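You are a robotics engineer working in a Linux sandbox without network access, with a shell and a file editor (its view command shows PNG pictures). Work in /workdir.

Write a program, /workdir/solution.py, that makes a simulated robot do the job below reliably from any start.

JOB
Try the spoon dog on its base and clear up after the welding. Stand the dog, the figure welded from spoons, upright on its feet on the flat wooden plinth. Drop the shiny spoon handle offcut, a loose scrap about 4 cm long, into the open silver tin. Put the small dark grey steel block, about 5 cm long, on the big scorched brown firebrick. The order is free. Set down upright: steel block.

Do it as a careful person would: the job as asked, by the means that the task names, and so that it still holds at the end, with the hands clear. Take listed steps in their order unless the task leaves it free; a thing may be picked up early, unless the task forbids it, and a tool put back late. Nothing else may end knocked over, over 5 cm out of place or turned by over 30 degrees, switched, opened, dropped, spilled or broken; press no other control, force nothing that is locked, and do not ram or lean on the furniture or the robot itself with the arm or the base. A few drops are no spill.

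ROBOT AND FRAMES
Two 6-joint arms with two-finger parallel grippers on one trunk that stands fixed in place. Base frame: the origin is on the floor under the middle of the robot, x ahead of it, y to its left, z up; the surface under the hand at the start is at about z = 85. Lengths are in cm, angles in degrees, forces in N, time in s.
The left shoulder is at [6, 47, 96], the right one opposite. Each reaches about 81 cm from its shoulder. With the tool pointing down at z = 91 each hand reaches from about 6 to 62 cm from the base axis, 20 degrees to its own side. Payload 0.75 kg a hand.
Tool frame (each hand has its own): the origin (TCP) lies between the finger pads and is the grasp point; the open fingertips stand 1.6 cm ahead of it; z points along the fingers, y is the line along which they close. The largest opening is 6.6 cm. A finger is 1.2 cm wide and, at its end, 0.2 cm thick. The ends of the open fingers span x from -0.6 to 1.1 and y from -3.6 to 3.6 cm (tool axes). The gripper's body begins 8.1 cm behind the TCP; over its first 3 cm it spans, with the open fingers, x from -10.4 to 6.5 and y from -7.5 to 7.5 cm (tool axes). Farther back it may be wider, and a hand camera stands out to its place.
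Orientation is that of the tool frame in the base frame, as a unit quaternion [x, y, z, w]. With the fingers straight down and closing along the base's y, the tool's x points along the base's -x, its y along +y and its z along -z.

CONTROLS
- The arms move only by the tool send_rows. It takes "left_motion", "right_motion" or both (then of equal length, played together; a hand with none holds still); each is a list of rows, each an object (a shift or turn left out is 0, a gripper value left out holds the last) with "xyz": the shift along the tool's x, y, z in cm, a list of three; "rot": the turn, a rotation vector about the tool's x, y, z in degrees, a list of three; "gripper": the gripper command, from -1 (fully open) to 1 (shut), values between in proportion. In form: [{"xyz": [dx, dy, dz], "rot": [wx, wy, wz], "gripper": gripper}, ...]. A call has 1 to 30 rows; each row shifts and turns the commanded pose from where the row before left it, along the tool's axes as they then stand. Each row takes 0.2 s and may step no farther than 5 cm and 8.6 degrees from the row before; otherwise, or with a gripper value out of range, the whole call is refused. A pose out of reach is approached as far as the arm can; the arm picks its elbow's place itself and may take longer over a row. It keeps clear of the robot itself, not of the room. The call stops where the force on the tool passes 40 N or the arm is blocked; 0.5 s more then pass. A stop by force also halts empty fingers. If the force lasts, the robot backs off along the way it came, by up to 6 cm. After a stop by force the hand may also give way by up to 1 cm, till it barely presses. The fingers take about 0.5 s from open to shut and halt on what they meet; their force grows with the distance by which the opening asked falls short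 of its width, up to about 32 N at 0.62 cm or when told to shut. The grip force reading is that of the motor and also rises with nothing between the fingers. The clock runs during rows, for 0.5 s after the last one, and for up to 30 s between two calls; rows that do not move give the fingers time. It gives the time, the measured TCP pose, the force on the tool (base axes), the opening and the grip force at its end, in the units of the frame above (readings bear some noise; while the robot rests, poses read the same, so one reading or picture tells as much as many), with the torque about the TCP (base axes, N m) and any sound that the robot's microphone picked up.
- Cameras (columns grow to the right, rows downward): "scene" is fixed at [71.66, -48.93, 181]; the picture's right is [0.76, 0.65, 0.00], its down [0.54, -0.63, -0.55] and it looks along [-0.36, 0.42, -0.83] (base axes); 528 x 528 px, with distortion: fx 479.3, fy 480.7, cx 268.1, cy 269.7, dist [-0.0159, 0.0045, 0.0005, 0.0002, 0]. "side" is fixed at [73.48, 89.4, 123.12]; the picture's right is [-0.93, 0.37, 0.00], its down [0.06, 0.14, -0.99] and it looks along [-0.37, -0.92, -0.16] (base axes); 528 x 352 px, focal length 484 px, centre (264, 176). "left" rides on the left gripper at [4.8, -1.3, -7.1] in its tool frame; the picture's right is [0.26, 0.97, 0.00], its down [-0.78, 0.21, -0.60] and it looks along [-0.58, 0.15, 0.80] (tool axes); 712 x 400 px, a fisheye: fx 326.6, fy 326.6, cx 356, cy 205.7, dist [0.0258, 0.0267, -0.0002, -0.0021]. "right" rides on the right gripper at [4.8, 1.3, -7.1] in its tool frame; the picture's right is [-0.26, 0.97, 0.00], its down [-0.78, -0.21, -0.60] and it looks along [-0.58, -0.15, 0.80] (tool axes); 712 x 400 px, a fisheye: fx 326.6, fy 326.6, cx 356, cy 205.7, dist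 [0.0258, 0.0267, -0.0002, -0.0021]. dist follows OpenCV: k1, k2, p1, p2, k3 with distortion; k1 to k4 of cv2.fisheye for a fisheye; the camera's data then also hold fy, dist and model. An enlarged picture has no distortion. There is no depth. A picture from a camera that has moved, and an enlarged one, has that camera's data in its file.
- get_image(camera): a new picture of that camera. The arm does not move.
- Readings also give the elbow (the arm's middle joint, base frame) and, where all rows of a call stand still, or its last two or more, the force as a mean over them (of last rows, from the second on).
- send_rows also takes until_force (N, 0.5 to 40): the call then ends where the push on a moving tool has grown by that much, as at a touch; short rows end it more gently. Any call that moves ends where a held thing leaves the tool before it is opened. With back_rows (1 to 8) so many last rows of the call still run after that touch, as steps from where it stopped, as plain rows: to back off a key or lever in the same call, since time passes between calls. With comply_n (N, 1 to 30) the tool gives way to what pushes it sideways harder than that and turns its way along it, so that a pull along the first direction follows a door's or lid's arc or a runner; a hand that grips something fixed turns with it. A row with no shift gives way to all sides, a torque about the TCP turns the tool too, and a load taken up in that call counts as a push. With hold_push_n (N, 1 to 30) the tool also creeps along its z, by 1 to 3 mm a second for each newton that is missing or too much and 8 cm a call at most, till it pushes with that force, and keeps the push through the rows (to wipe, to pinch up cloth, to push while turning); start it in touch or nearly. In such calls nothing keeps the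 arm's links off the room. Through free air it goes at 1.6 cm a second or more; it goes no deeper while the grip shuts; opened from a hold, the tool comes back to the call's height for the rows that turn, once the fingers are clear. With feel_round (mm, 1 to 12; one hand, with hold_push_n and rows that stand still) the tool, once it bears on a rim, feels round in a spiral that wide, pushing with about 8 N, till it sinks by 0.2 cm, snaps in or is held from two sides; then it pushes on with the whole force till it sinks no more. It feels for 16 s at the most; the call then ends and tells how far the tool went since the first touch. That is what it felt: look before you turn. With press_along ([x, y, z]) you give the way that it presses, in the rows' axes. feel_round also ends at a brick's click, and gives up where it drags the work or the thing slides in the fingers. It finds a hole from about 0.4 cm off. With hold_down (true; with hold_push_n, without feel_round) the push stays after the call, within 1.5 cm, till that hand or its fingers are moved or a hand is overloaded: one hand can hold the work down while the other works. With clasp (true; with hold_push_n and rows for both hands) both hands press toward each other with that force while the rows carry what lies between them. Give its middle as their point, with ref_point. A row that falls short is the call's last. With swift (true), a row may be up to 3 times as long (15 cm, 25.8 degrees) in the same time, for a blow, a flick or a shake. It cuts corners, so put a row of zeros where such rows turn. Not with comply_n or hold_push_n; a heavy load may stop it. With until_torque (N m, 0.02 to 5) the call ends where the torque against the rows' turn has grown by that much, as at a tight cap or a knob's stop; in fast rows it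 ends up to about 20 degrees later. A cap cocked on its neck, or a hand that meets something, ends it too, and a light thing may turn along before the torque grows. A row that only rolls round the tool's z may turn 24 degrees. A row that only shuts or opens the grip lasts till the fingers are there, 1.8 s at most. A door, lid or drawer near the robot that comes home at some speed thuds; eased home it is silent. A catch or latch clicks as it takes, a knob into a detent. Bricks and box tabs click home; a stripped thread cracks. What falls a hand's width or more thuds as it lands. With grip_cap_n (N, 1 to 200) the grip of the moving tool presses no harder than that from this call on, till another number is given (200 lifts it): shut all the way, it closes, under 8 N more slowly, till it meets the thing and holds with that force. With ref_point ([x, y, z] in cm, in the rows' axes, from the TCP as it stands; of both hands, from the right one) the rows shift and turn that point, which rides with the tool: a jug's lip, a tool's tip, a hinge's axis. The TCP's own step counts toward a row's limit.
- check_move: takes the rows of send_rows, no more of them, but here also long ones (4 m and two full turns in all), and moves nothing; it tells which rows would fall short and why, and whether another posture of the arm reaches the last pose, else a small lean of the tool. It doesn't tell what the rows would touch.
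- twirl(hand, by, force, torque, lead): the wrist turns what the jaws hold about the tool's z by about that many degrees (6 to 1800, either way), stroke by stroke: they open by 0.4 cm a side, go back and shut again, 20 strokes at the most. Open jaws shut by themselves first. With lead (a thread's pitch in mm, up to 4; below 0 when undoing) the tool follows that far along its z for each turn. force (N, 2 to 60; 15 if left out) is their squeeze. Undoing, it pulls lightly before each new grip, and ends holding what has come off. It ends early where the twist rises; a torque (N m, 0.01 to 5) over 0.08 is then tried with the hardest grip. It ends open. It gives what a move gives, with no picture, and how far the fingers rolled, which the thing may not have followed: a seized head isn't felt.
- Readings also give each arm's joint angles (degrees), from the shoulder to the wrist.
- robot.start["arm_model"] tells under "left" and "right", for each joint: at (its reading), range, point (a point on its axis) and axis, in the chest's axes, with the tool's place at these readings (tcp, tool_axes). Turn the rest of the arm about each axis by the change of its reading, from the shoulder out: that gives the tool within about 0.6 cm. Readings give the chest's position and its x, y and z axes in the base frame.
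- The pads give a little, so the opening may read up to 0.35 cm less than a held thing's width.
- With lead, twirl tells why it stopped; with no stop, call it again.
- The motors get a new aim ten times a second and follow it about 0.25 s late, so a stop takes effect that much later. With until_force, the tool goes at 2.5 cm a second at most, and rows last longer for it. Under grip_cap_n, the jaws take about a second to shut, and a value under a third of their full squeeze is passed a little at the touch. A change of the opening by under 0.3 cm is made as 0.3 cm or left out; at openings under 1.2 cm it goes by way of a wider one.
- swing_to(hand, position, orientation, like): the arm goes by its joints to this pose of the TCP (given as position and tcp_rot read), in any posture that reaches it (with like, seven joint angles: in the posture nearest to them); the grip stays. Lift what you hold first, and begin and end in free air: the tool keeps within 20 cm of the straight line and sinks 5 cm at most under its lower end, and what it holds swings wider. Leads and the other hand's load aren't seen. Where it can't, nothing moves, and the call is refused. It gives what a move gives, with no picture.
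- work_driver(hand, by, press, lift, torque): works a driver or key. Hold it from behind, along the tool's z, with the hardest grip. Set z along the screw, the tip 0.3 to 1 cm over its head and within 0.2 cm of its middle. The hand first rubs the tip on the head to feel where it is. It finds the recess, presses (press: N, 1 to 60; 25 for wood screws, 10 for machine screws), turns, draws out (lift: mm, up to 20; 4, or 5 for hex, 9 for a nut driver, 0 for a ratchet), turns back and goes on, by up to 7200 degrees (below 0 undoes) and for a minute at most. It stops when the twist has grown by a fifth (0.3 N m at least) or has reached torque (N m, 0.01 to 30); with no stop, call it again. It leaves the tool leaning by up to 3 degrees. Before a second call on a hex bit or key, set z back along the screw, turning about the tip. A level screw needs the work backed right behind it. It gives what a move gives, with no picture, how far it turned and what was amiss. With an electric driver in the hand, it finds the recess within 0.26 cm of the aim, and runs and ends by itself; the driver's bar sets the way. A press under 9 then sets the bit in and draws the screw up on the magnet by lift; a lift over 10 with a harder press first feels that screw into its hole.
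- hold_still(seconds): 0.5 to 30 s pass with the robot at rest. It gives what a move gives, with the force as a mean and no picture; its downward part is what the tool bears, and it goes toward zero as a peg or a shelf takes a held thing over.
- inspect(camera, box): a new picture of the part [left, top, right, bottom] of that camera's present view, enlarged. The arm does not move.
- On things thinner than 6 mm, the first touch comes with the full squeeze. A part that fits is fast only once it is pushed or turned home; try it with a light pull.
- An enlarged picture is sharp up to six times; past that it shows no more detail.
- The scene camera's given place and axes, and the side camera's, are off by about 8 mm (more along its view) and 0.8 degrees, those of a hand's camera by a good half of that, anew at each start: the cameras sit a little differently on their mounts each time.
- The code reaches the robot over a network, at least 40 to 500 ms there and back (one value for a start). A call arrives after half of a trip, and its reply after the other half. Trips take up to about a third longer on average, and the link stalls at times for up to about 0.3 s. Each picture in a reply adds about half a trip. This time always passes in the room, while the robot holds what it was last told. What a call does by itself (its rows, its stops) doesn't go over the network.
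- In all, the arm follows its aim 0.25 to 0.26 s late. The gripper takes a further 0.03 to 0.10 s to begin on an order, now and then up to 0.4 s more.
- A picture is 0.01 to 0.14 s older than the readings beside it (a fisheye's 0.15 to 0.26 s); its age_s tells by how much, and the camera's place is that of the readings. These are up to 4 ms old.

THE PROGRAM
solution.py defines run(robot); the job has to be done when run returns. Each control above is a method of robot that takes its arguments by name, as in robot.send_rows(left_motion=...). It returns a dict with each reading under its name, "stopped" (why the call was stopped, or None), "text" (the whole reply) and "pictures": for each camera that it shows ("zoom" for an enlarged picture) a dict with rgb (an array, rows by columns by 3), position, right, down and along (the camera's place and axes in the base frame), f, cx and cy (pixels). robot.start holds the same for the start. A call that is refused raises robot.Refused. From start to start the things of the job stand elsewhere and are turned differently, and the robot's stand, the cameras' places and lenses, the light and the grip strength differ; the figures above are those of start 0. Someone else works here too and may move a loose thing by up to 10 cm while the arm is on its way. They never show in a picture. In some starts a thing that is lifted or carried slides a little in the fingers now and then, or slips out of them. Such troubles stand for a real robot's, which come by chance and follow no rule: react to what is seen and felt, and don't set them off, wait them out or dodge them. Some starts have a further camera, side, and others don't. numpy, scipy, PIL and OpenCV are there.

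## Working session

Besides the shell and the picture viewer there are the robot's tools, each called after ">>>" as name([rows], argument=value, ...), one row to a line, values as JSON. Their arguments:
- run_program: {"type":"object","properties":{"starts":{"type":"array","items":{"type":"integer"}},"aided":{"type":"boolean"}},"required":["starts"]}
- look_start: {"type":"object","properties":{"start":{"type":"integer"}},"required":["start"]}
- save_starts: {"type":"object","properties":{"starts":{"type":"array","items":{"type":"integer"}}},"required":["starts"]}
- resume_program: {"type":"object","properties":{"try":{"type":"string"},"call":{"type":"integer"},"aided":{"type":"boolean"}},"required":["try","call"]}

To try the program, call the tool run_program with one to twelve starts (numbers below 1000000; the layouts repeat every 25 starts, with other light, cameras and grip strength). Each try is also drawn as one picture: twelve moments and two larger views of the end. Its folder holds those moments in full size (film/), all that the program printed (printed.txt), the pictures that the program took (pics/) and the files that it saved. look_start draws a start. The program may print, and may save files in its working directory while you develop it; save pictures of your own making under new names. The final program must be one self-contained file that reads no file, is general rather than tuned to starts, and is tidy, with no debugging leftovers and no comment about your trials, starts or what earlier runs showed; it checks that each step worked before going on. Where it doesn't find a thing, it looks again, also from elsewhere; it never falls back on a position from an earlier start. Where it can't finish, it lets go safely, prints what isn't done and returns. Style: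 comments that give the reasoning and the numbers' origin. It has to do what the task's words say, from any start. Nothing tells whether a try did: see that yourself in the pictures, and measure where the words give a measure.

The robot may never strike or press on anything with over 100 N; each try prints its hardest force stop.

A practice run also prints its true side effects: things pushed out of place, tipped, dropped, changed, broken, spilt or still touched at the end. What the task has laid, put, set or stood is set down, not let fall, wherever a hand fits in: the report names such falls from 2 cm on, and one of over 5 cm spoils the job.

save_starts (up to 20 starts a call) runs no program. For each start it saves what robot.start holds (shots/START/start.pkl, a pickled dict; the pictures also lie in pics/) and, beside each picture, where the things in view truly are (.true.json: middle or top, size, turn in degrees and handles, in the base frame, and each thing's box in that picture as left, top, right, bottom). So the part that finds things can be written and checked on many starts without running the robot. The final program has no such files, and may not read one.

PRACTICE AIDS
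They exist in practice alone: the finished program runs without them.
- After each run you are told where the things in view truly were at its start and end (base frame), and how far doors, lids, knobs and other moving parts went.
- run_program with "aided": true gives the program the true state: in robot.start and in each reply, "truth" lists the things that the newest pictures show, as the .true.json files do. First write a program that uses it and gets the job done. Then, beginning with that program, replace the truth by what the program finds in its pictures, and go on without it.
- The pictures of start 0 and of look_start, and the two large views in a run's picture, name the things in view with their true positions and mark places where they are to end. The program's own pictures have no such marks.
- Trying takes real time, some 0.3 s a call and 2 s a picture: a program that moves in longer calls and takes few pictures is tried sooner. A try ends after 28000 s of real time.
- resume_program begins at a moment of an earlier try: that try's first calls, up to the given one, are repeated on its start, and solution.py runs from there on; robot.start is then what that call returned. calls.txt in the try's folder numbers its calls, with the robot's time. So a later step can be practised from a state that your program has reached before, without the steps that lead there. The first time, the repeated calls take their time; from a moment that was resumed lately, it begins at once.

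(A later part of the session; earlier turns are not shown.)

>>> run_program(starts=[2,3,6,9,11,14,17,21], aided=true)

```text
start 2: the program ran to its end; ended at 188 s after 110 calls; force stops 0; side effects: none; picture: runs/025_start2/film.png
truly, at the start (base frame, cm): spoon dog middle [43.6, 7.8, 96.2], turned -152.0 degrees; wooden plinth middle [34.4, -16.0, 88.2], turned 1.0 degrees; spoon handle offcut middle [30.4, 29.5, 87.5], turned -112.0 degrees; quench tin middle [66.0, 7.4, 90.7], turned -114.0 degrees; steel block middle [25.7, 12.4, 88.2], turned -164.0 degrees; scorched firebrick middle [41.9, 26.8, 88.5], turned -90.0 degrees; lamp arm middle [51.0, -60.4, 120.1], turned to 0.0 degrees (shut 0.0, open 35.0); earth clamp lever middle [26.3, 40.0, 89.8], turned to -1.0 degrees (shut 0.0, open 22.0); lamp head middle [23.8, -46.7, 149.3], turned to 0.0 degrees (shut 0.0, open 60.0); earth clamp middle [26.3, 39.6, 86.2], turned -90.0 degrees; welding plate middle [38.8, 4.7, 86.0], turned -90.0 degrees; lamp button middle [48.6, -61.2, 86.6], slid to -0.0 (shut 0.0, open 0.4); bent spoon leg middle [37.6, 49.5, 91.1], turned -110.0 degrees; bent spoon leg middle [32.9, 56.7, 91.1], turned -80.0 degrees; pliers middle [49.8, 46.1, 85.8], turned 90.0 degrees
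truly, at the end (base frame, cm): spoon dog middle [35.4, -15.9, 98.7], turned -177.0 degrees; wooden plinth middle [34.4, -16.0, 88.2], turned 1.0 degrees; spoon handle offcut middle [69.2, 6.0, 85.9], turned 73.0 degrees; quench tin middle [66.0, 7.4, 90.7], turned -114.0 degrees; steel block middle [40.7, 28.4, 91.1], turned -138.0 degrees; scorched firebrick middle [41.9, 26.8, 88.5], turned -90.0 degrees; earth clamp lever middle [26.3, 40.0, 89.8], turned to -1.0 degrees (shut 0.0, open 22.0); bent spoon leg middle [37.6, 49.5, 91.1], turned -110.0 degrees; earth clamp middle [26.3, 39.6, 86.2], turned -90.0 degrees; lamp arm middle [51.0, -60.4, 120.1], turned to 0.0 degrees (shut 0.0, open 35.0); lamp head middle [23.8, -46.7, 149.3], turned to 0.0 degrees (shut 0.0, open 60.0); pliers middle [49.8, 46.1, 85.8], turned 90.0 degrees; lamp button middle [48.6, -61.2, 86.6], slid to -0.0 (shut 0.0, open 0.4)
truly, parts that move: lamp arm turns from 0 (shut) to 35 (open) degrees: 0 at the start, 0 to 0 on the way, 0 at the end; earth clamp lever turns from 0 (shut) to 22 (open) degrees: -1 at the start, -1 to -1 on the way, -1 at the end; lamp head turns from 0 (shut) to 60 (open) degrees: 0 at the start, 0 to 0 on the way, 0 at the end; lamp button slides from 0 (shut) to 4 (open) mm: -0 at the start, -0 to -0 on the way, -0 at the end; top bench drawer slides from 0 (shut) to 380 (open) mm: 0 at the start, 0 to 0 on the way, 0 at the end; tape hook slides from 0 (shut) to 70 (open) mm: -0 at the start, -0 to -0 on the way, -0 at the end
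the steel block is not where it was
spoon dog to the plinth: done
steel block to the firebrick: done
offcut to the tin: done

start 3: the program ran to its end; ended at 225 s after 107 calls; force stops 0; side effects: none; picture: runs/025_start3/film.png
truly, at the start (base frame, cm): spoon dog middle [43.6, -12.2, 96.2], turned -152.0 degrees; wooden plinth middle [34.2, -37.9, 88.2], turned -6.0 degrees; spoon handle offcut middle [30.4, 9.5, 87.5], turned -112.0 degrees; quench tin middle [71.5, -13.1, 90.7], turned -126.0 degrees; steel block middle [26.4, -16.0, 88.2], turned 42.0 degrees; scorched firebrick middle [41.9, 6.8, 88.5], turned -90.0 degrees; bent spoon leg middle [32.9, 36.7, 91.1], turned -80.0 degrees; teaspoon middle [31.5, 51.0, 85.4], turned -90.0 degrees; teaspoon middle [39.9, 48.5, 85.4], turned -93.0 degrees; bent spoon leg middle [37.6, 29.5, 91.1], turned -110.0 degrees; teaspoon middle [44.6, 48.0, 85.4], turned -86.0 degrees; spoon handle middle [34.1, 62.5, 85.4], turned to 0.0 degrees (shut 0.0, open 90.0); spoon handle middle [39.2, 61.5, 85.4], turned to 0.0 degrees (shut 0.0, open 90.0); spoon handle middle [44.8, 61.5, 85.4], turned to 0.0 degrees (shut 0.0, open 90.0); welding plate middle [38.8, -15.3, 86.0], turned -90.0 degrees; earth clamp lever middle [26.3, 20.0, 89.8], turned to -1.0 degrees (shut 0.0, open 22.0)
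truly, at the end (base frame, cm): spoon dog middle [35.2, -37.8, 98.7], turned 174.0 degrees; wooden plinth middle [34.2, -37.9, 88.2], turned -6.0 degrees; spoon handle offcut middle [69.1, -12.1, 85.9], turned 72.0 degrees; quench tin middle [71.5, -13.1, 90.7], turned -126.0 degrees; steel block middle [43.9, 7.4, 91.1], turned 90.0 degrees; scorched firebrick middle [41.9, 6.8, 88.5], turned -90.0 degrees; teaspoon middle [31.5, 51.0, 85.4], turned -90.0 degrees; bent spoon leg middle [32.9, 36.7, 91.1], turned -80.0 degrees; teaspoon middle [39.9, 48.5, 85.4], turned -93.0 degrees; spoon handle middle [34.1, 62.5, 85.4], turned to 0.0 degrees (shut 0.0, open 90.0); spoon handle middle [39.2, 61.5, 85.4], turned to 0.0 degrees (shut 0.0, open 90.0); bent spoon leg middle [37.6, 29.5, 91.1], turned -110.0 degrees; teaspoon middle [44.6, 48.0, 85.4], turned -86.0 degrees; earth clamp lever middle [26.3, 20.0, 89.8], turned to -1.0 degrees (shut 0.0, open 22.0); spoon handle middle [44.8, 61.5, 85.4], turned to 0.0 degrees (shut 0.0, open 90.0); tablespoon middle [34.0, 73.4, 85.5], turned -89.0 degrees
truly, parts that move: spoon handle turns from 0 (shut) to 90 (open) degrees: 0 at the start, 0 to 0 on the way, 0 at the end; spoon handle turns from 0 (shut) to 90 (open) degrees: 0 at the start, 0 to 0 on the way, 0 at the end; spoon handle turns from 0 (shut) to 90 (open) degrees: 0 at the start, 0 to 0 on the way, 0 at the end; earth clamp lever turns from 0 (shut) to 22 (open) degrees: -1 at the start, -1 to -1 on the way, -1 at the end; lamp head turns from 0 (shut) to 60 (open) degrees: 0 at the start, 0 to 0 on the way, 0 at the end; lamp arm turns from 0 (shut) to 35 (open) degrees: 0 at the start, 0 to 0 on the way, 0 at the end; spoon handle turns from 0 (shut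) to 90 (open) degrees: 0 at the start, 0 to 0 on the way, 0 at the end; tape hook slides from 0 (shut) to 70 (open) mm: -0 at the start, -0 to -0 on the way, -0 at the end
spoon dog to the plinth: done
steel block to the firebrick: done
offcut to the tin: done

start 6: the program ran to its end; ended at 214 s after 96 calls; force stops 0; side effects: none; picture: runs/025_start6/film.png
truly, at the start (base frame, cm): spoon dog middle [43.6, 7.8, 96.2], turned -152.0 degrees; wooden plinth middle [35.9, -16.3, 88.2], turned -11.0 degrees; spoon handle offcut middle [30.4, 29.5, 87.5], turned -112.0 degrees; quench tin middle [67.8, 14.3, 90.7], turned -61.0 degrees; steel block middle [25.9, 6.5, 88.2], turned -135.0 degrees; scorched firebrick middle [41.9, 26.8, 88.5], turned -90.0 degrees; lamp arm middle [51.0, -60.4, 120.1], turned to 0.0 degrees (shut 0.0, open 35.0); earth clamp lever middle [26.3, 40.0, 89.8], turned to -1.0 degrees (shut 0.0, open 22.0); earth clamp middle [26.3, 39.6, 86.2], turned -90.0 degrees; bent spoon leg middle [37.6, 49.5, 91.1], turned -110.0 degrees; lamp button middle [48.6, -61.2, 86.6], slid to -0.0 (shut 0.0, open 0.4); welding plate middle [38.8, 4.7, 86.0], turned -90.0 degrees; bent spoon leg middle [32.9, 56.7, 91.1], turned -80.0 degrees; pliers middle [49.8, 46.1, 85.8], turned 90.0 degrees; broken firebrick middle [59.9, 41.0, 86.5], turned -90.0 degrees
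truly, at the end (base frame, cm): spoon dog middle [37.4, -14.8, 98.7], turned -174.0 degrees; wooden plinth middle [35.9, -16.3, 88.2], turned -11.0 degrees; spoon handle offcut middle [68.9, 13.0, 85.9], turned -105.0 degrees; quench tin middle [67.8, 14.2, 90.7], turned -61.0 degrees; steel block middle [44.0, 27.4, 91.1], turned -91.0 degrees; scorched firebrick middle [41.9, 26.8, 88.5], turned -90.0 degrees; earth clamp lever middle [26.3, 40.0, 89.8], turned to -1.0 degrees (shut 0.0, open 22.0); bent spoon leg middle [32.9, 56.7, 91.1], turned -80.0 degrees; bent spoon leg middle [37.6, 49.5, 91.1], turned -110.0 degrees; earth clamp middle [26.3, 39.6, 86.2], turned -90.0 degrees; lamp arm middle [51.0, -60.4, 120.1], turned to 0.0 degrees (shut 0.0, open 35.0); pliers middle [49.8, 46.1, 85.8], turned 90.0 degrees; lamp button middle [48.6, -61.2, 86.6], slid to -0.0 (shut 0.0, open 0.4)
truly, parts that move: lamp arm turns from 0 (shut) to 35 (open) degrees: 0 at the start, 0 to 0 on the way, 0 at the end; earth clamp lever turns from 0 (shut) to 22 (open) degrees: -1 at the start, -1 to -1 on the way, -1 at the end; lamp button slides from 0 (shut) to 4 (open) mm: -0 at the start, -0 to -0 on the way, -0 at the end; top bench drawer slides from 0 (shut) to 380 (open) mm: 0 at the start, 0 to 0 on the way, 0 at the end; lamp head turns from 0 (shut) to 60 (open) degrees: 0 at the start, 0 to 0 on the way, 0 at the end; tape hook slides from 0 (shut) to 70 (open) mm: -0 at the start, -0 to -0 on the way, -0 at the end
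spoon dog to the plinth: done
steel block to the firebrick: done
offcut to the tin: done

start 9: the program ran to its end; ended at 185 s after 93 calls; force stops 0; side effects: none; picture: runs/025_start9/film.png
truly, at the start (base frame, cm): spoon dog middle [43.6, 12.8, 96.2], turned -152.0 degrees; wooden plinth middle [39.5, -8.3, 88.2], turned 166.0 degrees; spoon handle offcut middle [30.4, 34.5, 87.5], turned -112.0 degrees; quench tin middle [66.8, 12.7, 90.7], turned -82.0 degrees; steel block middle [25.5, 25.9, 88.2], turned 27.0 degrees; scorched firebrick middle [41.9, 31.8, 88.5], turned -90.0 degrees; lamp arm middle [51.0, -55.4, 120.1], turned to 0.0 degrees (shut 0.0, open 35.0); earth clamp lever middle [26.3, 45.0, 89.8], turned to -1.0 degrees (shut 0.0, open 22.0); earth clamp middle [26.3, 44.6, 86.2], turned -90.0 degrees; lamp head middle [23.8, -41.7, 149.3], turned to 0.0 degrees (shut 0.0, open 60.0); bent spoon leg middle [37.6, 54.5, 91.1], turned -110.0 degrees; lamp button middle [48.6, -56.2, 86.6], slid to -0.0 (shut 0.0, open 0.4); welding plate middle [38.8, 9.7, 86.0], turned -90.0 degrees; bent spoon leg middle [32.9, 61.7, 91.1], turned -80.0 degrees; pliers middle [49.8, 51.1, 85.8], turned 90.0 degrees
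truly, at the end (base frame, cm): spoon dog middle [39.0, -4.9, 98.7], turned -168.0 degrees; wooden plinth middle [39.5, -8.3, 88.2], turned 166.0 degrees; spoon handle offcut middle [68.5, 12.0, 85.9], turned 131.0 degrees; quench tin middle [66.8, 12.7, 90.7], turned -82.0 degrees; steel block middle [43.9, 32.3, 91.1], turned 59.0 degrees; scorched firebrick middle [41.9, 31.8, 88.5], turned -90.0 degrees; earth clamp lever middle [26.3, 45.0, 89.8], turned to -1.0 degrees (shut 0.0, open 22.0); earth clamp middle [26.3, 44.6, 86.2], turned -90.0 degrees; lamp arm middle [51.0, -55.4, 120.1], turned to 0.0 degrees (shut 0.0, open 35.0); bent spoon leg middle [37.6, 54.5, 91.1], turned -110.0 degrees; bent spoon leg middle [32.9, 61.7, 91.1], turned -80.0 degrees; lamp head middle [23.8, -41.7, 149.3], turned to 0.0 degrees (shut 0.0, open 60.0); lamp button middle [48.6, -56.2, 86.6], slid to -0.0 (shut 0.0, open 0.4); pliers middle [49.8, 51.1, 85.8], turned 90.0 degrees; teaspoon middle [31.5, 76.0, 85.4], turned -90.0 degrees; teaspoon middle [39.9, 73.5, 85.4], turned -93.0 degrees
truly, parts that move: lamp arm turns from 0 (shut) to 35 (open) degrees: 0 at the start, 0 to 0 on the way, 0 at the end; earth clamp lever turns from 0 (shut) to 22 (open) degrees: -1 at the start, -1 to -1 on the way, -1 at the end; lamp head turns from 0 (shut) to 60 (open) degrees: 0 at the start, 0 to 0 on the way, 0 at the end; lamp button slides from 0 (shut) to 4 (open) mm: -0 at the start, -0 to -0 on the way, -0 at the end; top bench drawer slides from 0 (shut) to 380 (open) mm: 0 at the start, 0 to 0 on the way, 0 at the end; tape hook slides from 0 (shut) to 70 (open) mm: -0 at the start, -0 to -0 on the way, -0 at the end
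spoon dog to the plinth: done
steel block to the firebrick: done
offcut to the tin: done

start 11: the program ran to its end; ended at 192 s after 97 calls; force stops 0; side effects: none; picture: runs/025_start11/film.png
truly, at the start (base frame, cm): spoon dog middle [43.6, 17.8, 96.2], turned -152.0 degrees; wooden plinth middle [37.9, -2.4, 88.2], turned 3.0 degrees; spoon handle offcut middle [30.4, 39.5, 87.5], turned -112.0 degrees; quench tin middle [75.3, 24.2, 90.7], turned 86.0 degrees; steel block middle [27.4, 18.6, 88.2], turned 9.0 degrees; scorched firebrick middle [41.9, 36.8, 88.5], turned -90.0 degrees; lamp arm middle [51.0, -50.4, 120.1], turned to 0.0 degrees (shut 0.0, open 35.0); earth clamp lever middle [26.3, 50.0, 89.8], turned to -1.0 degrees (shut 0.0, open 22.0); earth clamp middle [26.3, 49.6, 86.2], turned -90.0 degrees; bent spoon leg middle [37.6, 59.5, 91.1], turned -110.0 degrees; lamp button middle [48.6, -51.2, 86.6], slid to -0.0 (shut 0.0, open 0.4); lamp head middle [23.8, -36.7, 149.3], turned to 0.0 degrees (shut 0.0, open 60.0); welding plate middle [38.8, 14.7, 86.0], turned -90.0 degrees; bent spoon leg middle [32.9, 66.7, 91.1], turned -80.0 degrees; pliers middle [49.8, 56.1, 85.8], turned 90.0 degrees; broken firebrick middle [59.9, 51.0, 86.5], turned -90.0 degrees
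truly, at the end (base frame, cm): spoon dog middle [38.5, -2.7, 98.7], turned 179.0 degrees; wooden plinth middle [37.9, -2.4, 88.2], turned 3.0 degrees; spoon handle offcut middle [77.8, 23.2, 85.9], turned -159.0 degrees; quench tin middle [75.4, 24.1, 90.7], turned 86.0 degrees; steel block middle [43.9, 37.4, 91.1], turned 45.0 degrees; scorched firebrick middle [41.9, 36.8, 88.5], turned -90.0 degrees; earth clamp lever middle [26.3, 50.0, 89.8], turned to -1.0 degrees (shut 0.0, open 22.0); earth clamp middle [26.3, 49.6, 86.2], turned -90.0 degrees; lamp arm middle [51.0, -50.4, 120.1], turned to 0.0 degrees (shut 0.0, open 35.0); bent spoon leg middle [37.6, 59.5, 91.1], turned -110.0 degrees; bent spoon leg middle [32.9, 66.7, 91.1], turned -80.0 degrees; lamp button middle [48.6, -51.2, 86.6], slid to -0.0 (shut 0.0, open 0.4); lamp head middle [23.8, -36.7, 149.3], turned to 0.0 degrees (shut 0.0, open 60.0); pliers middle [49.8, 56.1, 85.8], turned 90.0 degrees; welding plate middle [38.8, 14.7, 86.0], turned -90.0 degrees
truly, parts that move: lamp arm turns from 0 (shut) to 35 (open) degrees: 0 at the start, 0 to 0 on the way, 0 at the end; earth clamp lever turns from 0 (shut) to 22 (open) degrees: -1 at the start, -1 to -1 on the way, -1 at the end; lamp button slides from 0 (shut) to 4 (open) mm: -0 at the start, -0 to -0 on the way, -0 at the end; lamp head turns from 0 (shut) to 60 (open) degrees: 0 at the start, 0 to 0 on the way, 0 at the end; top bench drawer slides from 0 (shut) to 380 (open) mm: 0 at the start, 0 to 0 on the way, 0 at the end; tape hook slides from 0 (shut) to 70 (open) mm: -0 at the start, -0 to -0 on the way, -0 at the end
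spoon dog to the plinth: done
steel block to the firebrick: done
offcut to the tin: done

start 14: the program ran to its end; ended at 211 s after 100 calls; force stops 0; side effects: none; picture: runs/025_start14/film.png
truly, at the start (base frame, cm): spoon dog middle [48.6, 12.8, 96.2], turned -152.0 degrees; wooden plinth middle [38.6, -12.2, 88.2], turned 166.0 degrees; spoon handle offcut middle [35.4, 34.5, 87.5], turned -112.0 degrees; quench tin middle [73.8, 18.2, 90.7], turned -126.0 degrees; steel block middle [31.3, 10.5, 88.2], turned -131.0 degrees; scorched firebrick middle [46.9, 31.8, 88.5], turned -90.0 degrees; lamp arm middle [56.0, -55.4, 120.1], turned to 0.0 degrees (shut 0.0, open 35.0); earth clamp lever middle [31.3, 45.0, 89.8], turned to -1.0 degrees (shut 0.0, open 22.0); earth clamp middle [31.3, 44.6, 86.2], turned -90.0 degrees; lamp head middle [28.8, -41.7, 149.3], turned to 0.0 degrees (shut 0.0, open 60.0); welding plate middle [43.8, 9.7, 86.0], turned -90.0 degrees; bent spoon leg middle [42.6, 54.5, 91.1], turned -110.0 degrees; lamp button middle [53.6, -56.2, 86.6], slid to -0.0 (shut 0.0, open 0.4); bent spoon leg middle [37.9, 61.7, 91.1], turned -80.0 degrees; pliers middle [54.8, 51.1, 85.8], turned 90.0 degrees
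truly, at the end (base frame, cm): spoon dog middle [39.7, -10.7, 98.7], turned 180.0 degrees; wooden plinth middle [38.6, -12.2, 88.2], turned 166.0 degrees; spoon handle offcut middle [75.2, 17.4, 85.9], turned -124.0 degrees; quench tin middle [73.9, 18.1, 90.7], turned -126.0 degrees; steel block middle [49.1, 32.4, 91.1], turned -91.0 degrees; scorched firebrick middle [46.9, 31.8, 88.5], turned -90.0 degrees; earth clamp lever middle [31.3, 45.0, 89.8], turned to -1.0 degrees (shut 0.0, open 22.0); earth clamp middle [31.3, 44.6, 86.2], turned -90.0 degrees; bent spoon leg middle [37.9, 61.7, 91.1], turned -80.0 degrees; bent spoon leg middle [42.6, 54.5, 91.1], turned -110.0 degrees; lamp arm middle [56.0, -55.4, 120.1], turned to 0.0 degrees (shut 0.0, open 35.0); lamp head middle [28.8, -41.7, 149.3], turned to 0.0 degrees (shut 0.0, open 60.0); lamp button middle [53.6, -56.2, 86.6], slid to -0.0 (shut 0.0, open 0.4); pliers middle [54.8, 51.1, 85.8], turned 90.0 degrees
truly, parts that move: lamp arm turns from 0 (shut) to 35 (open) degrees: 0 at the start, 0 to 0 on the way, 0 at the end; earth clamp lever turns from 0 (shut) to 22 (open) degrees: -1 at the start, -1 to -1 on the way, -1 at the end; lamp head turns from 0 (shut) to 60 (open) degrees: 0 at the start, 0 to 0 on the way, 0 at the end; lamp button slides from 0 (shut) to 4 (open) mm: -0 at the start, -0 to -0 on the way, -0 at the end; top bench drawer slides from 0 (shut) to 380 (open) mm: 0 at the start, 0 to 0 on the way, 0 at the end; tape hook slides from 0 (shut) to 70 (open) mm: -0 at the start, -0 to -0 on the way, -0 at the end
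spoon dog to the plinth: done
steel block to the firebrick: done
offcut to the tin: done

start 17: the program ran to its end; ended at 190 s after 99 calls; force stops 0; side effects: none; picture: runs/025_start17/film.png
truly, at the start (base frame, cm): spoon dog middle [48.6, -17.2, 96.2], turned -152.0 degrees; wooden plinth middle [44.1, -40.0, 88.2], turned 7.0 degrees; spoon handle offcut middle [35.4, 4.5, 87.5], turned -112.0 degrees; quench tin middle [72.0, -27.9, 90.7], turned 87.0 degrees; steel block middle [29.8, -6.6, 88.2], turned 152.0 degrees; scorched firebrick middle [46.9, 1.8, 88.5], turned -90.0 degrees; teaspoon middle [36.5, 45.9, 85.4], turned -90.0 degrees; bent spoon leg middle [37.9, 31.7, 91.1], turned -80.0 degrees; welding plate middle [43.7, -20.3, 86.0], turned -90.0 degrees; spoon handle middle [39.2, 57.5, 85.4], turned to 0.0 degrees (shut 0.0, open 90.0); teaspoon middle [44.9, 43.5, 85.4], turned -93.0 degrees; spoon handle middle [44.2, 56.5, 85.4], turned to 0.0 degrees (shut 0.0, open 90.0); teaspoon middle [49.7, 43.0, 85.4], turned -86.0 degrees; spoon handle middle [49.8, 56.5, 85.4], turned to 0.0 degrees (shut 0.0, open 90.0); bent spoon leg middle [42.6, 24.5, 91.1], turned -110.0 degrees; tablespoon middle [39.0, 68.4, 85.5], turned -89.0 degrees
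truly, at the end (base frame, cm): spoon dog middle [45.1, -39.7, 98.7], turned -178.0 degrees; wooden plinth middle [44.1, -40.0, 88.2], turned 7.0 degrees; spoon handle offcut middle [74.2, -30.3, 85.9], turned -150.0 degrees; quench tin middle [72.0, -27.9, 90.7], turned 87.0 degrees; steel block middle [48.7, 2.6, 91.1], turned 135.0 degrees; scorched firebrick middle [46.9, 1.8, 88.5], turned -90.0 degrees; teaspoon middle [36.5, 45.9, 85.4], turned -90.0 degrees; bent spoon leg middle [37.9, 31.7, 91.1], turned -80.0 degrees; spoon handle middle [39.2, 57.5, 85.4], turned to 0.0 degrees (shut 0.0, open 90.0); teaspoon middle [44.9, 43.5, 85.4], turned -93.0 degrees; spoon handle middle [44.2, 56.5, 85.4], turned to 0.0 degrees (shut 0.0, open 90.0); tablespoon middle [39.0, 68.4, 85.5], turned -89.0 degrees; teaspoon middle [49.7, 43.0, 85.4], turned -86.0 degrees; bent spoon leg middle [42.6, 24.5, 91.1], turned -110.0 degrees; spoon handle middle [49.8, 56.5, 85.4], turned to 0.0 degrees (shut 0.0, open 90.0); tablespoon middle [44.6, 67.4, 85.5], turned -92.0 degrees
truly, parts that move: spoon handle turns from 0 (shut) to 90 (open) degrees: 0 at the start, 0 to 0 on the way, 0 at the end; spoon handle turns from 0 (shut) to 90 (open) degrees: 0 at the start, 0 to 0 on the way, 0 at the end; spoon handle turns from 0 (shut) to 90 (open) degrees: 0 at the start, 0 to 0 on the way, 0 at the end; earth clamp lever turns from 0 (shut) to 22 (open) degrees: -1 at the start, -1.1 to -1 on the way, -1 at the end; lamp head turns from 0 (shut) to 60 (open) degrees: 0 at the start, 0 to 0 on the way, 0 at the end; spoon handle turns from 0 (shut) to 90 (open) degrees: 0 at the start, 0 to 0 on the way, 0 at the end
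spoon dog to the plinth: done
steel block to the firebrick: done
offcut to the tin: done

start 21: the program ran to its end; ended at 209 s after 101 calls; force stops 0; side effects: none; picture: runs/025_start21/film.png
truly, at the start (base frame, cm): spoon dog middle [43.6, -12.2, 96.2], turned -152.0 degrees; wooden plinth middle [39.7, -32.3, 88.2], turned 172.0 degrees; spoon handle offcut middle [30.4, 9.5, 87.5], turned -112.0 degrees; quench tin middle [73.0, -19.1, 90.7], turned -56.0 degrees; steel block middle [27.5, -6.8, 88.2], turned 17.0 degrees; scorched firebrick middle [41.9, 6.8, 88.5], turned -90.0 degrees; earth clamp lever middle [26.3, 20.0, 89.8], turned to -1.0 degrees (shut 0.0, open 22.0); welding plate middle [38.8, -15.3, 86.0], turned -90.0 degrees; earth clamp middle [26.3, 19.6, 86.2], turned -90.0 degrees; bent spoon leg middle [37.6, 29.5, 91.1], turned -110.0 degrees; bent spoon leg middle [32.9, 36.7, 91.1], turned -80.0 degrees; pliers middle [49.8, 26.1, 85.8], turned 90.0 degrees
truly, at the end (base frame, cm): spoon dog middle [40.5, -32.4, 98.7], turned 170.0 degrees; wooden plinth middle [39.7, -32.3, 88.2], turned 172.0 degrees; spoon handle offcut middle [70.6, -18.3, 85.9], turned 82.0 degrees; quench tin middle [73.0, -19.1, 90.7], turned -56.0 degrees; steel block middle [44.1, 7.4, 91.1], turned -1.0 degrees; scorched firebrick middle [41.9, 6.7, 88.5], turned -89.0 degrees; bent spoon leg middle [32.9, 36.7, 91.1], turned -80.0 degrees; teaspoon middle [39.9, 48.5, 85.4], turned -93.0 degrees; bent spoon leg middle [37.6, 29.5, 91.1], turned -110.0 degrees; teaspoon middle [44.6, 48.0, 85.4], turned -86.0 degrees; earth clamp lever middle [26.3, 20.0, 89.8], turned to -1.0 degrees (shut 0.0, open 22.0);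 earth clamp middle [26.3, 19.6, 86.2], turned -90.0 degrees; lamp head middle [23.8, -66.7, 149.3], turned to 0.0 degrees (shut 0.0, open 60.0); welding torch middle [54.0, 48.6, 86.4], turned -90.0 degrees; welding plate middle [38.8, -15.3, 86.0], turned -90.0 degrees; lamp arm middle [51.0, -80.4, 120.1], turned to 0.0 degrees (shut 0.0, open 35.0)
truly, parts that move: earth clamp lever turns from 0 (shut) to 22 (open) degrees: -1 at the start, -1 to -1 on the way, -1 at the end; spoon handle turns from 0 (shut) to 90 (open) degrees: 0 at the start, 0 to 0 on the way, 0 at the end; spoon handle turns from 0 (shut) to 90 (open) degrees: 0 at the start, 0 to 0 on the way, 0 at the end; lamp head turns from 0 (shut) to 60 (open) degrees: 0 at the start, 0 to 0 on the way, 0 at the end; lamp arm turns from 0 (shut) to 35 (open) degrees: 0 at the start, 0 to 0 on the way, 0 at the end; spoon handle turns from 0 (shut) to 90 (open) degrees: 0 at the start, 0 to 0 on the way, 0 at the end; tape hook slides from 0 (shut) to 70 (open) mm: -0 at the start, -0 to -0 on the way, -0 at the end
spoon dog to the plinth: done
steel block to the firebrick: done
offcut to the tin: done
```

```bash
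cd /workdir && ls runs | tail -12 && wc -l src/*.py && cat build.sh dev/sum.sh
```

```text
024_start0
024_start1
024_start7
024_start8
025_start11
025_start14
025_start17
025_start2
025_start21
025_start3
025_start6
025_start9
  142 src/a_geometry.py
  180 src/b_shapes.py
  274 src/c_vision.py
  224 src/d_arm.py
  261 src/e_room.py
  220 src/f_plans.py
  318 src/g_job.py
 1619 total
#!/bin/bash
cd /workdir; cat src/*.py $@ > solution.py; python3 -c "import ast;ast.parse(open('/workdir/solution.py').read())"
#!/bin/bash
# compact digest of runs: dev/sum.sh 020
for d in /workdir/runs/$1_start*; do echo "== $(basename $d)"; sed 's/  */ /g' $d/out.txt | grep -E "${2:-PLAN|TROUBLE|STOP|NO FIX|False|NONE|Error|Traceback|end t|fingers.*pitch.*tilt ([2-9]|[1-9][0-9]+)$}" | grep -v "fingers 0\.[01].* NONE.*85\.[0-9]" | cut -c1-${3:-150} | head -${4:-30}; done
```

```bash
cd /workdir && cat src/g_job.py
```

```text
# ----------------------------------------------------------------------- job

PINCH = np.array([0.4, 0, 0.9])  # the middle of the pads, in the tool frame
REARING = 9.0


class Lost(Trouble):
    def __init__(self, shape):
        super().__init__(f"the {shape.name} is not where it should be")
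        self.shape = shape


def pitch(T):
    """Degrees by which a shape's front end hangs down."""
    return -np.degrees(np.arcsin(T[2, 0]))


def pitched(T, about, degrees):
    """The pose T, turned nose down about one of its own points."""
    return T @ pose(about) @ pose(axes=turn(Y, degrees)) @ pose(-np.asarray(about))


def levelled(shape, T):
    """Where a shape that leans on one end of its base comes to rest if rocked back."""
    ends = soles(shape)[:, 0]
    U = pitched(T, (ends.max() if pitch(T) > 0 else ends.min(), 0, 0), -pitch(T))
    return pose(U[:3, 3], turn(Z, heading(U)))


class Job:
    def __init__(self, robot):
        self.room = Room(robot)
        self.binned = False

    # ---- finding

    def survey(self):
        room = self.room
        for arm in room.arms:  # out of the fixed camera's way, well above everything
            arm.follow([arm.home], 4)
        for swing in (0, 30, -30):
            for arm in room.arms if swing else ():
                arm.follow([pose(arm.shoulder, turn(Z, swing * arm.sign)) @ shifted(arm.home, -arm.shoulder)], 4)
            views = room.find_plate(room.tiles())
            if views:
                break
        else:
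            raise Trouble("the welding plate is not in sight")
        for shape, floor in ((TIN, BENCH), (DOG, PLATE_TOP), (PLINTH, PLATE_TOP), (BRICK, PLATE_TOP)):
            room.seek(shape, views, floors=[floor])
        room.bench.draw([view.without(room.parts(room.at)) for view in views])
        for arm, T in self.lookouts()[:2]:
            room.go(arm, T)
            views.append(arm.look(room.bench))
        for shape in (BLOCK, OFFCUT):
            room.seek(shape, views, floors=[PLATE_TOP])

    def lookouts(self):
        """Hand poses above everything from which to look over the bench, the most useful first."""
        middle = self.room.bench.plate[:3, 3]
        spots = [(-12, -10, 0, 0), (-12, 16, 0, 0), (-16, 4, 0, 0), (-10, 28, -40, 0), (-10, -22, 40, 0),
                 (0, 14, 0, 15), (0, -10, 0, 15), (12, 16, 0, 30), (12, -12, 0, 30)]
        found = []
        for k, (x, y, azimuth, tilt) in enumerate(spots):
            arm = self.room.arms[1 - k if k < 2 else int(middle[1] + y < 0)]
            found.append((arm, reachable(arm, pose(middle + (x, y, 26), pointing(azimuth, tilt)))))
        return found

    def find(self, shape):
        """Look for a thing from one place after another, first round where it was last."""
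        room = self.room
        last = room.at.get(shape)
        room.park(room.arms)
        tiles = room.tiles()
        room.review([other for other in room.at if other is not shape], tiles)
        if shape.radius > 4 and room.seek(shape, tiles):
            return
        tries = [(arm, T, None) for arm, T in self.lookouts()]
        if last is not None:  # a hand camera sees best what lies some 10 cm ahead of the fingers
            nearest = sorted(tries, key=lambda one: np.hypot(*(one[1][:2, 3] + (10, 0) - last[:2, 3])))
            tries = [(arm, T, last) for arm, T, _ in nearest[:3]] + tries
        for arm, T, near in tries:
            if room.route(arm, arm.tool, T, arm.gap):
                room.go(arm, T)
                if room.seek(shape, tiles + [arm.look(room.bench)], near, within=16):
                    return
        raise Trouble(f"the {shape.name} is nowhere to be seen")

    def views(self, arm, radius=24):
        """What the hand sees, and the fixed camera round the fingers."""
        hand = arm.look(self.room.bench)
        return [self.room.close_up(arm.tool[:3, 3] - 3 * Z, radius), hand]

    def moved(self, since):
        """The things, of those given with their earlier poses, that someone has moved."""
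        return [shape for shape, T in since.items() if np.linalg.norm((self.room.at[shape] - T)[:3, 3]) > 1.2]

    def in_fingers(self, arm, shape, views):
        """Find a thing that is between the fingers; it may have slid or swung there."""
        T = self.room.at[shape]
        pinch = apply(inverse(T) @ arm.tool, PINCH)
        guesses = [pitched(T @ pose(slide), pinch, angle) for angle in range(-42, 43, 3)
                   for slide in (0 * X, X, -X, -0.5 * Z)]
        guesses += [pitched(T, (soles(shape)[:, 0].max(), 0, 0), angle) for angle in range(3, 45, 3)]
        guesses = sorted(guesses, key=lambda guess: -score(shape, views, guess))[:3] + [T]
        fits = [settle(shape, views, guess, (0.5, 0.5, 0.5, 0.06, 0.06, 0.06)) for guess in guesses]
        best, T = max(((score(shape, views, fit) + 0.1 * shape.enough * (fit is fits[-1]), fit) for fit in fits),
                      key=lambda match: match[0])
        self.debug = best, self.room.at[shape]
        if best > 0.7 * shape.enough:
            self.room.at[shape] = T
        return best > 0.7 * shape.enough

    # ---- handling

    def take(self, shape, leg):
        """Come up to the thing in stages, looking at each, and pinch it."""
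        room, (arm, hold, _, _) = self.room, leg
        planned = dict(room.at)
        arm.open_to(hold.opening)
        room.go(arm, reachable(arm, backed(room.at[shape] @ hold.grip, 7)))
        for stage, distance in enumerate((3, 0, 0, 0, 0)):
            if shape not in room.review(room.at if stage < 2 else [shape], self.views(arm)):
                raise Lost(shape)
            for other in self.moved(planned):
                raise Trouble(f"the {other.name} is not where it was")
            room.at[shape] = facing_like(shape, room.at[shape], planned[shape])
            aim = backed(room.at[shape] @ hold.grip, distance)
            if stage >= 2 and (np.abs((inverse(arm.tool) @ aim)[:3, 3]) < (0.4, 0.3, 0.25)).all():
                break
            if not arm.move(aim, 0.3 if distance else 0.18, 0.7):
                raise Trouble(f"the hand was stopped near the {shape.name}")
        arm.shut()
        if not arm.holding:
            raise Trouble(f"the fingers closed past the {shape.name}")

    def with_load(self, shape, arm, move, *args):
        """Make a move with a thing in the hand, and keep track of the thing."""
        grip = inverse(self.room.at[shape]) @ arm.tool
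        result = move(*args)
        self.room.at[shape] = arm.tool @ inverse(grip)
        # The dog's back can slide in behind the pads, where shut fingers still carry it.
        if not arm.holding and not (shape is DOG and self.in_fingers(arm, DOG, self.views(arm))):
            raise Lost(shape)
        return result

    def carry(self, shape, leg):
        """Bring the thing over the end of its leg, and return that leg as it then is."""
        room, arm, base = self.room, leg.arm, BASES[shape]
        for _ in range(8):
            others = {other: T for other, T in room.at.items() if other is not shape}
            grip = inverse(room.at[shape]) @ arm.tool
            arrived = self.with_load(shape, arm, room.travel, arm, self.over_end(shape, leg, grip), shape, grip)
            views = self.views(arm)
            self.in_fingers(arm, shape, views)
            if base not in room.review(others, views) and arrived and leg.last:
                if not room.seek(base, [room.close_up(others[base][:3, 3], 32)], others[base]):
                    raise Lost(base)
            grip = inverse(room.at[shape]) @ arm.tool
            aim = self.over_end(shape, leg, grip)
            if self.moved(others) or arm.slack(aim) < -2:
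                leg = Planner(room, shape, (arm, leg.hold._replace(grip=grip))).leg()
            elif arrived and apart(arm.tool, aim)[0] < 1 and apart(arm.tool, aim)[1] < 4:
                return leg
        raise Trouble(f"the {shape.name} does not stay still in the fingers")

    def over_end(self, shape, leg, grip):
        """The tool's pose before it lets go or lowers the thing, for the grip as it now is."""
        if shape is OFFCUT and leg.last:
            return leg.target
        place = leg.target @ inverse(leg.hold.grip)
        if shape is DOG:
            place = pitched(place, apply(grip, PINCH), -REARING)
            place[2, 3] += (leg.target @ inverse(leg.hold.grip))[2, 3] - apply(place, soles(DOG))[:, 2].min()
        return shifted(place @ grip, LIFT * Z)

    def drop(self, arm):
        """Let the offcut fall into the tin."""
        room = self.room
        if depth_in(room.parts([TIN])[0], room.parts([OFFCUT])[0]).min() < 0.5:
            raise Trouble("the offcut is not over the tin's mouth")
        arm.open_to(3)
        if self.in_fingers(arm, OFFCUT, self.views(arm)):
            arm.open_to(FULL_GAP)
        del room.at[OFFCUT]
        self.binned = True

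    def set_down(self, shape, leg):
        """Stand the thing on what is under it, and let go once it rests there."""
        room, arm = self.room, leg.arm
        floor = (leg.target @ inverse(leg.hold.grip))[2, 3]
        rest = shifted(self.over_end(shape, leg, inverse(room.at[shape]) @ arm.tool), -LIFT * Z)
        if shape is DOG:
            self.with_load(shape, arm, arm.move, shifted(rest, 0.4 * Z), 0.2, 0.3, 2)
            self.let_down(arm)
        else:
            self.with_load(shape, arm, arm.move, shifted(rest, 0.8 * Z), 0.25, 0.4, 2)
            self.with_load(shape, arm, arm.press, rest, 4)
            arm.relax()
        arm.open_to(leg.hold.opening)
        T = room.at[shape]
        room.at[shape] = pose(np.r_[T[:2, 3], floor], turn(Z, heading(T)))

    def let_down(self, arm):
        """Ease the dog from its heels onto its soles.

        Its weight is so near its toes that the least rocking throws it on its nose. So the
        fingers open while it still rears; it lies on the lower one, which then sinks slowly.
        """
        room, gap = self.room, 2.0
        arm.open_to(gap)
        room.at[DOG] = pitched(shifted(room.at[DOG], -0.4 * Z), (soles(DOG)[:, 0].min(), 0, 0), 3)
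        for _ in range(3):
            self.in_fingers(arm, DOG, self.views(arm))
            T = room.at[DOG]
            back = apply(T, DOG_PINCH)[2] - (DOG_PINCH[0] - soles(DOG)[:, 0].min()) * T[2, 0]
            sink = apply(arm.tool, PINCH)[2] - back
            if sink < 0.4 and abs(pitch(T)) < 1.5:
                return
            arm.follow([shifted(arm.tool, -np.clip(sink, 0.3, 2) * Z)], 0.05)
            room.at[DOG] = pitched(T, DOG_PINCH, -pitch(T))
            room.at[DOG][2, 3] = back - DOG_PINCH[2]

    def withdraw(self, arm):
        arm.follow([reachable(arm, backed(arm.tool, distance)) for distance in (3, 7)], 1.0)

    def done(self, shape):
        if shape is OFFCUT:
            return self.binned
        base, at = BASES[shape], self.room.at
        return (shape in at and base in at and abs(at[shape][2, 3] - self.room.top(base)) < 0.5
                and lean(at[shape]) < 5 and stands_on(self.room.parts([base])[0], shape, at[shape], 0.3))

    def shift(self, shape, leg):
        """Take the thing, carry it and leave it; whatever happens, the hand ends open and drawn back."""
        room, arm = self.room, leg.arm
        origin = None
        try:
            self.take(shape, leg)
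            origin = room.at[shape]
            leg = self.carry(shape, leg)
            if shape is OFFCUT and leg.last:
                self.drop(arm)
            else:
                self.set_down(shape, leg)
        except Trouble:
            if origin is not None and arm.holding:  # back to where it stood, rather than let it fall
                self.set_down(shape, self.carry(shape, Leg(arm, leg.hold, origin @ leg.hold.grip, False)))
            raise
        finally:
            arm.open_to(max(arm.gap, leg.hold.opening))
            self.withdraw(arm)
        if shape in room.at and shape not in room.review([shape], self.views(arm)):
            raise Lost(shape)

    def deliver(self, shape):
        room = self.room
        for _ in range(6):
            for needed in (BASES[shape], shape):
                if needed not in room.at and not self.done(shape):
                    self.find(needed)
            if self.done(shape):
                return
            leg = Planner(room, shape).leg()
            try:
                self.shift(shape, leg)
            except Trouble as trouble:
                print(trouble)
                if isinstance(trouble, Lost):
                    self.find(trouble.shape)

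    def order(self):
        """The dog goes first, to free the plate, unless on the plinth it would bar the way to the tin."""
        at = self.room.at
        if all(shape in at for shape in (DOG, PLINTH, TIN)):
            tin = at[TIN][:3, 3]
            foot = min((arm.foot for arm in self.room.arms), key=lambda foot: np.linalg.norm(foot - tin))
            dog, plinth = (abs(np.cross(tin - foot, at[shape][:3, 3] - foot)[2]) for shape in (DOG, PLINTH))
            if plinth < dog:
                return OFFCUT, BLOCK, DOG
        return BLOCK, DOG, OFFCUT

    def check(self):
        """With the hands clear, look once more at what has been set down."""
        room = self.room
        room.park(room.arms)
        seen = room.review(room.at, room.tiles())
        for shape in (DOG, BLOCK):
            if shape not in seen and self.done(shape):
                self.find(shape)
        room.park(room.arms)


def facing_like(shape, T, earlier):
    """T, or T turned end for end if the shape looks the same that way and it was so before."""
    if shape in (BLOCK, PLINTH, OFFCUT) and T[:3, 0] @ earlier[:3, 0] < 0:
        return T @ pose(axes=turn(Z, 180))
    return T


def run(robot):
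    job = Job(robot)
    try:
        job.survey()
        for _ in range(2):  # what cannot be done at first may be once the rest is out of the way
            for shape in job.order():
                try:
                    job.deliver(shape)
                except Trouble as trouble:
                    print(trouble)
            job.check()
            if all(job.done(shape) for shape in BASES):
                break
    except Trouble as trouble:
        print(trouble)
    for shape, base in BASES.items():
        print(f"{shape.name} to the {base.name}: {'done' if job.done(shape) else 'NOT done'}")
```

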